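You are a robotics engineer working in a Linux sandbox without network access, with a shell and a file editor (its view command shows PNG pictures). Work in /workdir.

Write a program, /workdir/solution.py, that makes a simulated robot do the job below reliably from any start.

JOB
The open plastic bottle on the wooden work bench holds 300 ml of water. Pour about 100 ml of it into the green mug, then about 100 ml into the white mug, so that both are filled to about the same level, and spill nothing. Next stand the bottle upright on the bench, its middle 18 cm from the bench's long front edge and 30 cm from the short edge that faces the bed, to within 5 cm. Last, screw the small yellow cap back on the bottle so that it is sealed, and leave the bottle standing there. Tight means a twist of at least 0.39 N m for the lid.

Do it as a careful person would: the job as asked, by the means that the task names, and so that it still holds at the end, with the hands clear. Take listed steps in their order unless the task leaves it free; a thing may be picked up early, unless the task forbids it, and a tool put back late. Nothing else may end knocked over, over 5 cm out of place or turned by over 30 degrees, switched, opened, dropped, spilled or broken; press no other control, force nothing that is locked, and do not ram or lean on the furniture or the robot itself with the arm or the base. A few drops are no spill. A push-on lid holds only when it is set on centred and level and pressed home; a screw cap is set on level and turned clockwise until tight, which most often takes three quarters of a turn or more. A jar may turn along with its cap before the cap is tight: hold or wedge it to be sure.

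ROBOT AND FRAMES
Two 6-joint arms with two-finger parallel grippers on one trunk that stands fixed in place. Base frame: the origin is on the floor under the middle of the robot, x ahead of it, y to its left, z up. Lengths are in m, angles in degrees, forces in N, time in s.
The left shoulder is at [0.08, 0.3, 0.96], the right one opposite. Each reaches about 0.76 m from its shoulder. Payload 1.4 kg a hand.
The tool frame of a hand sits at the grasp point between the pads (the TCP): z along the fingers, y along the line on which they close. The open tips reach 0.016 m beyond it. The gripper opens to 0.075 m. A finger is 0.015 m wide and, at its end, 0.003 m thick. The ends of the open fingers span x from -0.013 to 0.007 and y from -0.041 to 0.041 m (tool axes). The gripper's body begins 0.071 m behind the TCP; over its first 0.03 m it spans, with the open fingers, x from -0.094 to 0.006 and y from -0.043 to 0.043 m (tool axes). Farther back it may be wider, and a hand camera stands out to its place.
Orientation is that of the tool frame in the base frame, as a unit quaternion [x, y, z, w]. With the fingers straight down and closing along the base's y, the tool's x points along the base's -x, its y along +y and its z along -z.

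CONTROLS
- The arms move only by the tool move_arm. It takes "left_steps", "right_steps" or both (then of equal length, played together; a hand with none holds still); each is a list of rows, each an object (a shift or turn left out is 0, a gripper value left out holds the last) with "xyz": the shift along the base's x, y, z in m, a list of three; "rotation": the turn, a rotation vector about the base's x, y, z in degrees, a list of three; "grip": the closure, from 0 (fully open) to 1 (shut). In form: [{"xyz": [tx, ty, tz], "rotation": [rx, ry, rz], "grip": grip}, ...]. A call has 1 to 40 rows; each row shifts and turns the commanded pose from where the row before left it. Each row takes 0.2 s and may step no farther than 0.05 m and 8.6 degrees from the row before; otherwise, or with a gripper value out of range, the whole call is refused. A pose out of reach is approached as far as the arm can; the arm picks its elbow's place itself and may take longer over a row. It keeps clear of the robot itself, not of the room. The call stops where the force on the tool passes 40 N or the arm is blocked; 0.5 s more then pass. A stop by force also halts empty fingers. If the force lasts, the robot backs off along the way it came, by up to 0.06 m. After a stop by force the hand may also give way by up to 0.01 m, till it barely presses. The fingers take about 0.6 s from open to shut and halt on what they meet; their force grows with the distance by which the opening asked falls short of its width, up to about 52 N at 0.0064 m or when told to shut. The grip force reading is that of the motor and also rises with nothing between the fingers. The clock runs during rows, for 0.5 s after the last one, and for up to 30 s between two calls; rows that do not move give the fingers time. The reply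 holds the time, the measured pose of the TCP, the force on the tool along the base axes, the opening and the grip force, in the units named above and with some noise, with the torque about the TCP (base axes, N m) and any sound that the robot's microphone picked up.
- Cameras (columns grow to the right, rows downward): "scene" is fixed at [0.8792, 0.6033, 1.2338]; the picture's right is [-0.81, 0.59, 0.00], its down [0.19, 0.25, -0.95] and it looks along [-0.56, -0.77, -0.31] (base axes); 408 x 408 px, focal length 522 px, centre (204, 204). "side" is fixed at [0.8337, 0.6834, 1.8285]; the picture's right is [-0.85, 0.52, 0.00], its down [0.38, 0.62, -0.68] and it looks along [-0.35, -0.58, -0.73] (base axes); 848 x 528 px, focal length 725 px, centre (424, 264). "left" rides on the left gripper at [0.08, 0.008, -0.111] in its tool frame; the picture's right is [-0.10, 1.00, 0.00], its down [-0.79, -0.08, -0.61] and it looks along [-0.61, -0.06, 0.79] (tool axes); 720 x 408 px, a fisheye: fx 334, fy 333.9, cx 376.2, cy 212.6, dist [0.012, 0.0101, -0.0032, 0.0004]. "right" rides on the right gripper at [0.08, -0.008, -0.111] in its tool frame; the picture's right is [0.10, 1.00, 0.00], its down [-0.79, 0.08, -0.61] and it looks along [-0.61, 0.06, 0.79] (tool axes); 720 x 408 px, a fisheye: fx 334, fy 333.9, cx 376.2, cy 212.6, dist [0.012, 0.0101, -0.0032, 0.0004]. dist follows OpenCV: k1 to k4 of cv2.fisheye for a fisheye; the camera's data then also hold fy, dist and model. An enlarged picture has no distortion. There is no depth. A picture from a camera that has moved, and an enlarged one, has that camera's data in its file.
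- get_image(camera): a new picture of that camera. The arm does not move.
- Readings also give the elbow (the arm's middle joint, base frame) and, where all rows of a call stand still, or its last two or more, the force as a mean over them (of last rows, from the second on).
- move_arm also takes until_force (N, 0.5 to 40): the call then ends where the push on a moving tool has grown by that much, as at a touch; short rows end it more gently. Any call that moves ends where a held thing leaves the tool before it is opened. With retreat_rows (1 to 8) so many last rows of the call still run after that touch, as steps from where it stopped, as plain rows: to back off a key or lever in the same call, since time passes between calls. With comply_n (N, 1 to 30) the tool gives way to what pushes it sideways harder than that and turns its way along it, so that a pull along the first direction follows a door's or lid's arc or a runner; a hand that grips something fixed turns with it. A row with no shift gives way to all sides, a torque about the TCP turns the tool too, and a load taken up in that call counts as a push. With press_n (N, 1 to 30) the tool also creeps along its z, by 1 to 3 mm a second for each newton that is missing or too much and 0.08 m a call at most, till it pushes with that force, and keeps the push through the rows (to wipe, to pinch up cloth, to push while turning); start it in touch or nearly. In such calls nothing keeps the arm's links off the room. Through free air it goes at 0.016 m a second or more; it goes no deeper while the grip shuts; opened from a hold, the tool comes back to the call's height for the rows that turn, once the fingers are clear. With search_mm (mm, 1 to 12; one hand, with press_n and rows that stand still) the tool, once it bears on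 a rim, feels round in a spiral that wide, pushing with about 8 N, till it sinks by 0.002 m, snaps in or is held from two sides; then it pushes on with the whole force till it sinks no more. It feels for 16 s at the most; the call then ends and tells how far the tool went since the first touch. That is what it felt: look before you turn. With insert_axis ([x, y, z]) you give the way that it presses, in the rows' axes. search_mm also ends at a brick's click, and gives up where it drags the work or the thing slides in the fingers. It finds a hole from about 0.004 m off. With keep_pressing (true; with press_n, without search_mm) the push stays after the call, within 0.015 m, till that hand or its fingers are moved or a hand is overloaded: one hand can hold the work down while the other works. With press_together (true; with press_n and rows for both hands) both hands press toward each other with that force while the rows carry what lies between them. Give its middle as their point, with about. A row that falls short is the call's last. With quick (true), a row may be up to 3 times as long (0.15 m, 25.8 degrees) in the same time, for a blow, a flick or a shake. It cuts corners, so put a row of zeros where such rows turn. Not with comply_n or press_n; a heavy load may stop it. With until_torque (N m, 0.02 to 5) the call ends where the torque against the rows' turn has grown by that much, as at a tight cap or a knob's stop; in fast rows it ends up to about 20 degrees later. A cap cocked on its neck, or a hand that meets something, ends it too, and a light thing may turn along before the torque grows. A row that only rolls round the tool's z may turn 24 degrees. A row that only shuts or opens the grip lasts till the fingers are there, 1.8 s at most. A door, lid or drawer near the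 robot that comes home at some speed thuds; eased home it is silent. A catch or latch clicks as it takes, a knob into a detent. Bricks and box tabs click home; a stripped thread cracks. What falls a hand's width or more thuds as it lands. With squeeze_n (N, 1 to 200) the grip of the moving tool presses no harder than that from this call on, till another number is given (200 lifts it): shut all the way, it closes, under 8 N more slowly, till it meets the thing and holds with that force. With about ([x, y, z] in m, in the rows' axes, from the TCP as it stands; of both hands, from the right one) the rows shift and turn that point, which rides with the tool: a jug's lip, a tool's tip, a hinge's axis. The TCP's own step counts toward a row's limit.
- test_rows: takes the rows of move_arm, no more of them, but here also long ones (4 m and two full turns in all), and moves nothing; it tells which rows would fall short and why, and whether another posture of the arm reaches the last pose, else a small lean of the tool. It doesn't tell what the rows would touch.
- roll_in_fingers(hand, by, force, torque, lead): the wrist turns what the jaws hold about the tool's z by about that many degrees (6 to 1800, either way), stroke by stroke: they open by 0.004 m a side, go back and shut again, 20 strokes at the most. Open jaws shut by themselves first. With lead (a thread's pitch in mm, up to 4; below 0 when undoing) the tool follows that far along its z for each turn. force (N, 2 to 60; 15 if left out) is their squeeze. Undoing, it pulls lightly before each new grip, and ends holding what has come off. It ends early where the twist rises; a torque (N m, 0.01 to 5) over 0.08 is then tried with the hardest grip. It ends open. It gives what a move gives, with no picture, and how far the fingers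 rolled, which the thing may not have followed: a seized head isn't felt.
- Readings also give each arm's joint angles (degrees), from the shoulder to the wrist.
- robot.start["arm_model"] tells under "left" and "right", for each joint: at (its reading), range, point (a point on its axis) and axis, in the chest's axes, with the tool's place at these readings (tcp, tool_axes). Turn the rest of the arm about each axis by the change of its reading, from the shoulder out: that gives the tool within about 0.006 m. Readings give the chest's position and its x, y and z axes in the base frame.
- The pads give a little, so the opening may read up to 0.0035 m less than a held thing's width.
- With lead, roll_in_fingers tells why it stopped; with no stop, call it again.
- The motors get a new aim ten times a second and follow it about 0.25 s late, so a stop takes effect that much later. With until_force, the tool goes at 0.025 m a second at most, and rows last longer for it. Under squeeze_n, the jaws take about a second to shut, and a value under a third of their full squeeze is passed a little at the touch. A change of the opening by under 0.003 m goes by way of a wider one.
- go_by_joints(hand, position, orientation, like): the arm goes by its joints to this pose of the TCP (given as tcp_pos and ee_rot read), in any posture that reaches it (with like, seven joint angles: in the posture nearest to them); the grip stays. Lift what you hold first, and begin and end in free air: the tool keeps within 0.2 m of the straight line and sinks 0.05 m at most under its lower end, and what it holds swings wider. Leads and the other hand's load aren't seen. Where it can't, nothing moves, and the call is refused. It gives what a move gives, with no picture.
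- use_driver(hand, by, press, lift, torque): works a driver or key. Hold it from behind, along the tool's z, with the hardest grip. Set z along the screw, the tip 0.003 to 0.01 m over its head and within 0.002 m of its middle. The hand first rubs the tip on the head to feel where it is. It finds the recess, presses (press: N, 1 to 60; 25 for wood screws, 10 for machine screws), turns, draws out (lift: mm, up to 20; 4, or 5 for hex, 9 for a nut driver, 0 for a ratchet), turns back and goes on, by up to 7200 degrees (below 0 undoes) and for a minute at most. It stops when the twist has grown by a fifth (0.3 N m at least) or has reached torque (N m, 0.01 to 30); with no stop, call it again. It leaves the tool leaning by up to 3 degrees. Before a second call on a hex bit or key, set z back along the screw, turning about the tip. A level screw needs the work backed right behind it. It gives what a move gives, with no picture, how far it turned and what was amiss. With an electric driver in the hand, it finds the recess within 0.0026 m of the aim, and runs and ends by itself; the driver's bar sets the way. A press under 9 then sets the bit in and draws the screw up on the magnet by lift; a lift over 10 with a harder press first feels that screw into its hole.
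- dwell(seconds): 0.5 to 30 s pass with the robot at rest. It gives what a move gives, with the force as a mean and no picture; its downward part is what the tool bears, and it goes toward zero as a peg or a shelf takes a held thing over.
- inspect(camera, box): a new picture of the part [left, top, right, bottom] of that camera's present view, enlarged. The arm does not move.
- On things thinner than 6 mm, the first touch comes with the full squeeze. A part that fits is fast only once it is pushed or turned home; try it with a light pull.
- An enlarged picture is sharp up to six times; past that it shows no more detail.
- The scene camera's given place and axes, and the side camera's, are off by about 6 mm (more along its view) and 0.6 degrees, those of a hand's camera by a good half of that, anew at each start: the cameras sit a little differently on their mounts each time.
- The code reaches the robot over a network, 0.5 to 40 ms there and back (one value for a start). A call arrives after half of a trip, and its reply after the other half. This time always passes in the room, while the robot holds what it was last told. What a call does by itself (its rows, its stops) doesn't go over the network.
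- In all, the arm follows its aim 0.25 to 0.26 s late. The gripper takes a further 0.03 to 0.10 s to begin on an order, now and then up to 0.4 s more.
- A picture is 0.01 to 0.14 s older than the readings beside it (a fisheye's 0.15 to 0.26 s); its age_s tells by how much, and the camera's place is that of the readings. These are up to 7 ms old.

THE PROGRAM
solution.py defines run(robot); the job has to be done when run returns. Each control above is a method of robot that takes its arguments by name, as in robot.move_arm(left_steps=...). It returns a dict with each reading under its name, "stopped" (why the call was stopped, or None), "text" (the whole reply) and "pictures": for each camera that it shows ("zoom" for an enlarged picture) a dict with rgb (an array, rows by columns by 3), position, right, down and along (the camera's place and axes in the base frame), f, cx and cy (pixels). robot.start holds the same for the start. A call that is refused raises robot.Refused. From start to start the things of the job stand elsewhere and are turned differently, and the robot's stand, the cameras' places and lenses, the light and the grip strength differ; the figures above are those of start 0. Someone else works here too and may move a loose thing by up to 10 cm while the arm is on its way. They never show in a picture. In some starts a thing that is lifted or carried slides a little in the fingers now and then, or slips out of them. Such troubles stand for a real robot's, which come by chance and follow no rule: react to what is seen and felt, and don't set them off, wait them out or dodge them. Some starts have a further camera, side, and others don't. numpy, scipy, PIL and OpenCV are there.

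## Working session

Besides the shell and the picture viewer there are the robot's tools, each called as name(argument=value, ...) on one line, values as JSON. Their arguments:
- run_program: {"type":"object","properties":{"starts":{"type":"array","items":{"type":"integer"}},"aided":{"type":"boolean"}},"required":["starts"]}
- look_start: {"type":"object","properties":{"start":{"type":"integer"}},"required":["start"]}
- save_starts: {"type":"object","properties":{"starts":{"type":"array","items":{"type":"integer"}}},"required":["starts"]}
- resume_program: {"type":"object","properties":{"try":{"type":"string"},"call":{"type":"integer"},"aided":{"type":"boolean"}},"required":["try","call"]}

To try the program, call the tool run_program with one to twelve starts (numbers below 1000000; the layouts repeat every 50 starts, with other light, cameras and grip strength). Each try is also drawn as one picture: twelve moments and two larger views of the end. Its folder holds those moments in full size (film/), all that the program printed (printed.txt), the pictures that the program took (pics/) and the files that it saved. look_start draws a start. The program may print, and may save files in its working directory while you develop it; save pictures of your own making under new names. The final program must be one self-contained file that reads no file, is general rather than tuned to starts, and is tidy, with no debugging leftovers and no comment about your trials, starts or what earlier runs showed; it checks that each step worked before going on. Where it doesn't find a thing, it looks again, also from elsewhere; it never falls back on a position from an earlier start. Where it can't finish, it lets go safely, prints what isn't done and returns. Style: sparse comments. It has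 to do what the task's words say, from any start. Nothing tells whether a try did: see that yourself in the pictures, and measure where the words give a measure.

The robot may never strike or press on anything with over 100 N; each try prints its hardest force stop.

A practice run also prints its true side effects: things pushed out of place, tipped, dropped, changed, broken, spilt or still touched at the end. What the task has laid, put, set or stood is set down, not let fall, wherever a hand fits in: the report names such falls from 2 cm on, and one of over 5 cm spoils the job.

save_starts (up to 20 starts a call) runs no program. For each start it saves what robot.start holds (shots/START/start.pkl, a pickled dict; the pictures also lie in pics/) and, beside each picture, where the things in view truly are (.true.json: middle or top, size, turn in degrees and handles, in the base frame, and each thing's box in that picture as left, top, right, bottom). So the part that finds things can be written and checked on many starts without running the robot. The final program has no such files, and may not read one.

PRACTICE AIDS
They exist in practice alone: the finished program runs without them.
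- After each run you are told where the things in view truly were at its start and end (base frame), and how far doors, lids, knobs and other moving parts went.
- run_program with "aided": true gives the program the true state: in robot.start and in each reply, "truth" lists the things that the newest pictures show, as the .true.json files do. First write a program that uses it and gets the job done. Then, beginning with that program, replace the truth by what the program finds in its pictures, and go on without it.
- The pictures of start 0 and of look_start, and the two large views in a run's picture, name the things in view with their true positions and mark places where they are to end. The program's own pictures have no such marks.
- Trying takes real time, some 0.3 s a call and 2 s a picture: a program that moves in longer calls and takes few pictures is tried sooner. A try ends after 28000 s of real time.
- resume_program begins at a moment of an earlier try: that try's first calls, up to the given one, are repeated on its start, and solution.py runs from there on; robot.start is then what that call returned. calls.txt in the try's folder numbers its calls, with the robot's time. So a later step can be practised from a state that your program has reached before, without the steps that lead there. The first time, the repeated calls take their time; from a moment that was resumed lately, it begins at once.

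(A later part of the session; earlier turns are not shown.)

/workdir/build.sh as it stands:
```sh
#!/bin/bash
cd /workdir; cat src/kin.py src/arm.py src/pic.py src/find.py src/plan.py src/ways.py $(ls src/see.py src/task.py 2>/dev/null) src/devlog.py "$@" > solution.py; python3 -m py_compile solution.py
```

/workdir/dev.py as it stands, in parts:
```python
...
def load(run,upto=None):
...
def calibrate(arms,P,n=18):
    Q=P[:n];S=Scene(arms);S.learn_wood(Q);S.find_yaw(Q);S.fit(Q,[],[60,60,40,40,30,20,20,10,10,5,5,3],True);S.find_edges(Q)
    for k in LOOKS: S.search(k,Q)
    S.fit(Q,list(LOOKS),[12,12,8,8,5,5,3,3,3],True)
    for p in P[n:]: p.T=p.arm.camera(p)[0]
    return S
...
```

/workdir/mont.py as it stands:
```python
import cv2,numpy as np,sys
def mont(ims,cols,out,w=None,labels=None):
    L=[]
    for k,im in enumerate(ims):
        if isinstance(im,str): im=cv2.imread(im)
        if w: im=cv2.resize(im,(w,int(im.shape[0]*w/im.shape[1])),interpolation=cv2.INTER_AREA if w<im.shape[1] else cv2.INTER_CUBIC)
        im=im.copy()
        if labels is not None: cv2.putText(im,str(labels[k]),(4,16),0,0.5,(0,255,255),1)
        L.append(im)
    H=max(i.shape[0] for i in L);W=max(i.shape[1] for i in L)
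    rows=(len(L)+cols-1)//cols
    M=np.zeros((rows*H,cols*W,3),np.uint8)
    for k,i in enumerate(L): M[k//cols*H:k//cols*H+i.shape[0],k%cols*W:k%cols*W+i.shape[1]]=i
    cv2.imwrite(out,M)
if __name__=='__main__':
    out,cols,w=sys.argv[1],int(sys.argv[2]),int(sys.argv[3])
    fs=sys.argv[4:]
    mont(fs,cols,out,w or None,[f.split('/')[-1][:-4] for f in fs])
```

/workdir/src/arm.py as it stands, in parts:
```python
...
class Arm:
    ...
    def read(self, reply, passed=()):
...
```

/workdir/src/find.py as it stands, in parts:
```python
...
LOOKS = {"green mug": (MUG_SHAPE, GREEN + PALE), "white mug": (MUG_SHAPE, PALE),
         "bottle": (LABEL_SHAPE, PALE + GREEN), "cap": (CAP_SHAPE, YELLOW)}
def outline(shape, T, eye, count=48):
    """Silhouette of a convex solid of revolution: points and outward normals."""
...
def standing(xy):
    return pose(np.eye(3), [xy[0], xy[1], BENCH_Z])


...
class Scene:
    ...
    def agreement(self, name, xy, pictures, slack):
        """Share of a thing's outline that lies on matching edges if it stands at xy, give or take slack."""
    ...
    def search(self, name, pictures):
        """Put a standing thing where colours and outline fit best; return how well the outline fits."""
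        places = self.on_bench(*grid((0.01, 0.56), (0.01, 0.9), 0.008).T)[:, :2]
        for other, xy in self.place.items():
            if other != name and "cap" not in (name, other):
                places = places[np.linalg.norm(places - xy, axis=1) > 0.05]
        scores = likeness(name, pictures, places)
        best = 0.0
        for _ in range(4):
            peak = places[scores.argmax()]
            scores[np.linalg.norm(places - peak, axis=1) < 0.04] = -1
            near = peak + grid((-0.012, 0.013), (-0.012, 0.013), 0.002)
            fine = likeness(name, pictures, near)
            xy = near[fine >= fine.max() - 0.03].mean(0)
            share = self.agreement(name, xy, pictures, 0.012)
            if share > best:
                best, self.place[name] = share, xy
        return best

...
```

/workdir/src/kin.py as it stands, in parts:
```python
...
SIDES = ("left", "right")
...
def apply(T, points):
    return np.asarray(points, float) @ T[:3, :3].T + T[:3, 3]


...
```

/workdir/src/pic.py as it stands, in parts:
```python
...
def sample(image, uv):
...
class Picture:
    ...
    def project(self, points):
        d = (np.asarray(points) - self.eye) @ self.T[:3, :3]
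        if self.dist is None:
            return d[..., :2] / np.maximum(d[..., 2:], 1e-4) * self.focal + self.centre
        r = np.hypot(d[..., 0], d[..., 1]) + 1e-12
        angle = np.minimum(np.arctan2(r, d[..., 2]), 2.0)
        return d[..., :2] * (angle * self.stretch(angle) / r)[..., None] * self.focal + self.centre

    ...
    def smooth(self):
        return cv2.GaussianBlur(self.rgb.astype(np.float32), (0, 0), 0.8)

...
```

View /workdir/tmp/m.png

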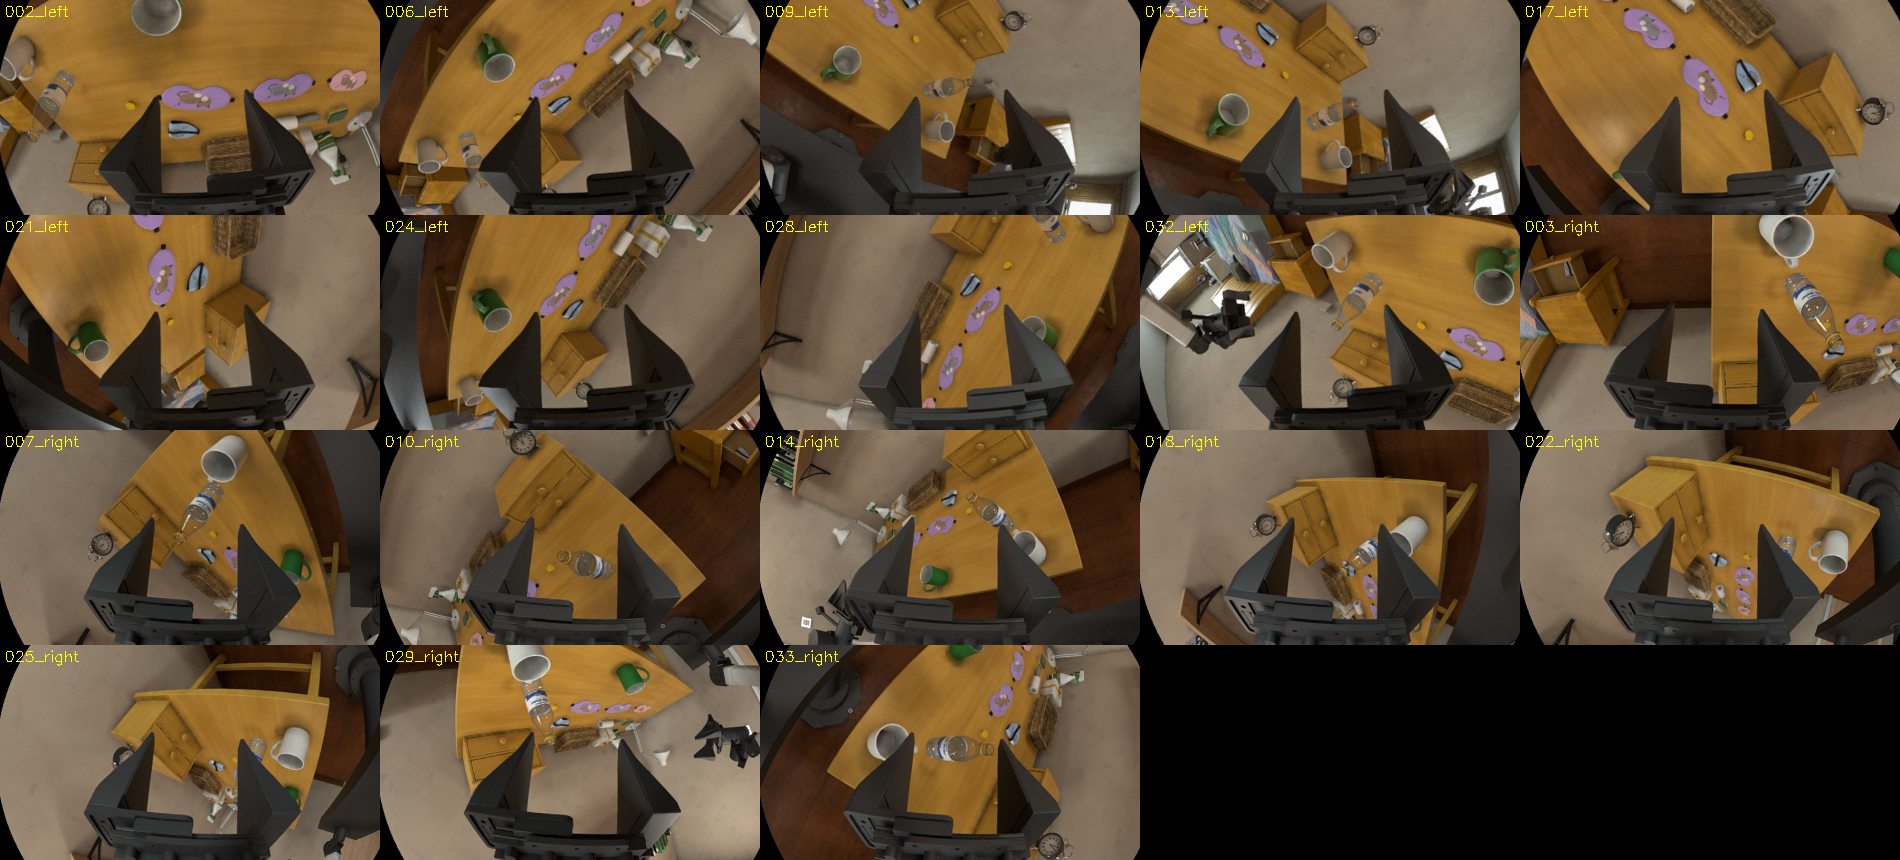

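```bash
cd /workdir && python3 - <<'EOF'
s=open('src/find.py').read()
s=s.replace("share = self.agreement(name, xy, pictures, 0.012)","share = math.sqrt(max(fine.max(), 0) * self.agreement(name, xy, pictures, 0.012))")
open('src/find.py','w').write(s)
EOF
cat >> dev.py <<'EOF'
KEY={'green mug':'green','white mug':'white','bottle':'bottle','cap':'cap'}
EOF
cat > tmp/t3.py <<'EOF'
exec(open('dev.py').read())
C={n:[] for n in LOOKS}
for run in sys.argv[1:]:
    arms,P,truth,L=load(run,18);S=calibrate(arms,P)
    print(run,*[f"{n[0]}{(1000*(S.place[n]-truth[KEY[n]]['xy'])).round(1)}" for n in LOOKS],(S.edges-truth['bench']['top'][:2]+[.13,.75]).round(4),deg(S.yaw).round(2))
    for side in SIDES:
      Q=[p for p in P if p.arm.side==side];o='     '+str(arms[side].wood.round())
      for n in LOOKS:
        D=[]
        for p in Q:
            X,N=outline(LOOKS[n][0],standing(S.place[n]),p.eye);px=(np.linalg.norm(X-p.eye,axis=1)/334)[:,None]
            a,b=p.project(X-2.2*px*N),p.project(X+2.2*px*N);ok=sample(p.clear,b)>.99
            D.append((sample(p.tint,a)-sample(p.tint,b))[ok])
        D=np.concatenate(D);C[n].append(D);o+=f' {n[0]}{np.median(D,0).round(2)}'
      # fingertips
      g=np.median([p.smooth[...,0] for p in Q],axis=0);p=Q[0]
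      for s in (1,-1):
          uv=p.project(apply(p.tool,[0.007,s*0.0385,0.0155]));v,u=np.mgrid[-12:12:.1,-12:12:.1];w=sample(g,np.dstack([u,v])+uv)
          m=w<(np.percentile(w,3)+np.median(w[:40]))/2;lab=ndimage.label(m)[0];m=lab==np.bincount(lab[-1][lab[-1]>0]).argmax();top=v[m].min();o+=f' ({u[m&(v<top+1)].mean():.1f},{top:.1f})'
      print(o)
    pickle.dump((arms,P,truth,S),open('/tmp/'+run[5:]+'.pkl','wb')) if 0 else 0
for n in C: D=np.concatenate(C[n]);print(n,np.percentile(D,[10,25,50,75,90],axis=0).T.round(2).tolist())
EOF
python3 tmp/t3.py runs/006* runs/007* runs/010* runs/011*
```

```text
runs/006_start2 g[1.2 1.7] w[-0.  -2.7] b[ 1.5 -0.8] c[-0.6  0.7] [-0.001 -0.002] -0.1
     [138.  94.  38.] g[-0.27 -0.01 -0.03] w[-0.12  0.41  0.09] b[-0.19  0.45 -0.12] c[-0.04 -0.51  0.17] (0.6,-8.8) (-1.7,-8.3)
     [146. 102.  41.] g[-0.46 -0.05 -0.24] w[-0.24  0.54  0.3 ] b[-0.2   0.46  0.01] c[-0.03 -0.11  0.09] (1.3,-4.5) (-1.9,-5.7)
runs/006_start21 g[1.5 2.6] w[-2.  -1.7] b[ 0.3 -0.8] c[-1.4 -1.7] [-0.001  0.001] -0.19
     [165. 117.  46.] g[-0.25  0.03 -0.04] w[-0.13  0.36  0.22] b[-0.16  0.45 -0.14] c[-0.04 -0.45  0.17] (0.6,-0.3) (-1.9,0.4)
     [161. 118.  48.] g[-0.44 -0.04 -0.3 ] w[-0.23  0.53  0.21] b[-0.2   0.46  0.03] c[-0.04 -0.4   0.14] (2.4,-2.1) (-3.1,-3.3)
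runs/006_start23 g[1.2 2. ] w[-3.7 -1. ] b[-0.9 -1.8] c[-2.3 -3. ] [-0.     0.003] -0.47
     [139.  96.  37.] g[-0.25  0.09 -0.03] w[-0.11  0.38  0.08] b[-0.14  0.39 -0.03] c[-0.04 -0.52  0.19] (1.3,-1.3) (-2.1,-0.5)
     [122.  86.  36.] g[-0.48  0.   -0.09] w[-0.22  0.49  0.33] b[-0.19  0.44  0.14] c[-0.04 -0.37  0.13] (4.6,-0.4) (1.3,-0.9)
runs/006_start30 g[3.8 0.3] w[ 4.6 -3.7] b[ 5.4 -1.6] c[ 4.4 -2.1] [ 0.006 -0.001] -0.05
     [151. 108.  47.] g[-0.25 -0.04 -0.15] w[-0.1   0.34  0.09] b[-0.12  0.32  0.09] c[-0.03 -0.3   0.16] (3.4,-1.2) (1.1,-2.2)
     [126.  98.  46.] g[-0.25 -0.01 -0.08] w[-0.15  0.33  0.17] b[-0.18  0.39  0.01] c[-0.04 -0.37  0.12] (-0.1,0.3) (2.7,1.8)
runs/006_start37 g[-0.5 -1.1] w[ 2.3 -1.2] b[1.7 0.5] c[-1.3 -1.7] [ 0.002 -0.003] 0.25
     [130.  91.  35.] g[-0.17 -0.01 -0.09] w[-0.11  0.37  0.06] b[-0.15  0.43  0.02] c[-0.04 -0.34  0.14] (2.2,-0.1) (-1.2,1.0)
     [130.  88.  34.] g[-0.45  0.02 -0.04] w[-0.24  0.52  0.36] b[-0.19  0.25  0.19] c[-0.05 -0.49  0.19] (-0.1,2.3) (-0.8,2.9)
runs/006_start48 g[2.3 1.6] w[-1. -1.] b[ 1.5 -1.3] c[ 0.6 -2.5] [0.    0.001] -0.37
     [137.  98.  42.] g[-0.24  0.03 -0.01] w[-0.12  0.38  0.15] b[-0.15  0.35 -0.02] c[-0.03 -0.39  0.17] (-0.1,-2.3) (-2.3,-1.8)
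     [142.  99.  39.] g[-0.26 -0.04 -0.15] w[-0.24  0.52  0.35] b[-0.17  0.39  0.31] c[-0.05 -0.4   0.19] (2.5,-0.5) (-4.1,-1.6)
runs/007_start10 g[2.7 2.3] w[ 2.4 -2.7] b[ 3.5 -1.4] c[ 2.  -3.1] [ 0.003 -0.001] -0.29
     [137.  95.  37.] g[-0.28  0.07 -0.05] w[-0.12  0.43  0.11] b[-0.16  0.44  0.03] c[-0.02 -0.03  0.03] (1.0,-2.3) (-2.6,-1.0)
     [112.  77.  29.] g[-0.57  0.04 -0.1 ] w[-0.26  0.6   0.31] b[-0.23  0.46  0.01] c[-0.05 -0.48  0.17] (3.7,-4.8) (0.6,-3.6)
runs/010_start6 g[2.1 1.2] w[2.4 0.1] b[ 2.3 -0.6] c[ 3.  -1.2] [ 0.002 -0.001] 0.11
     [130.  94.  39.] g[-0.25 -0.12 -0.09] w[-0.14  0.45  0.16] b[-0.17  0.42 -0.04] c[-0.03 -0.51  0.19] (4.6,-3.1) (1.6,-2.9)
     [138. 100.  42.] g[-0.4   0.04 -0.04] w[-0.21  0.44  0.31] b[-0.19  0.42  0.02] c[-0.04 -0.35  0.17] (2.9,-2.0) (1.1,-1.9)
runs/011_start34 g[-2.2  3.1] w[ 3.1 -1.2] b[ 2.2 -0.1] c[2.5 1.9] [ 0.002 -0.004] 0.48
     [153. 111.  46.] g[-0.21  0.26  0.  ] w[-0.1   0.36  0.12] b[-0.16  0.4  -0.03] c[-0.04 -0.45  0.16] (5.9,-5.4) (1.5,-5.7)
     [150. 108.  46.] g[-0.54 -0.04 -0.16] w[-0.23  0.52  0.36] b[-0.22  0.47 -0.02] c[-0.05 -0.4   0.19] (-0.8,-0.3) (-2.5,0.7)
green mug [[-0.6, -0.43, -0.28, -0.18, -0.11], [-0.24, -0.14, 0.01, 0.41, 0.52], [-0.48, -0.29, -0.08, 0.08, 0.25]]
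white mug [[-0.29, -0.25, -0.19, -0.1, -0.05], [0.09, 0.32, 0.44, 0.55, 0.64], [-0.08, 0.05, 0.22, 0.46, 0.67]]
bottle [[-0.28, -0.23, -0.18, -0.13, -0.08], [0.11, 0.28, 0.42, 0.51, 0.61], [-0.35, -0.18, 0.02, 0.22, 0.37]]
cap [[-0.08, -0.06, -0.04, -0.02, 0.02], [-0.66, -0.53, -0.4, -0.26, -0.02], [-0.12, 0.02, 0.16, 0.23, 0.27]]
```

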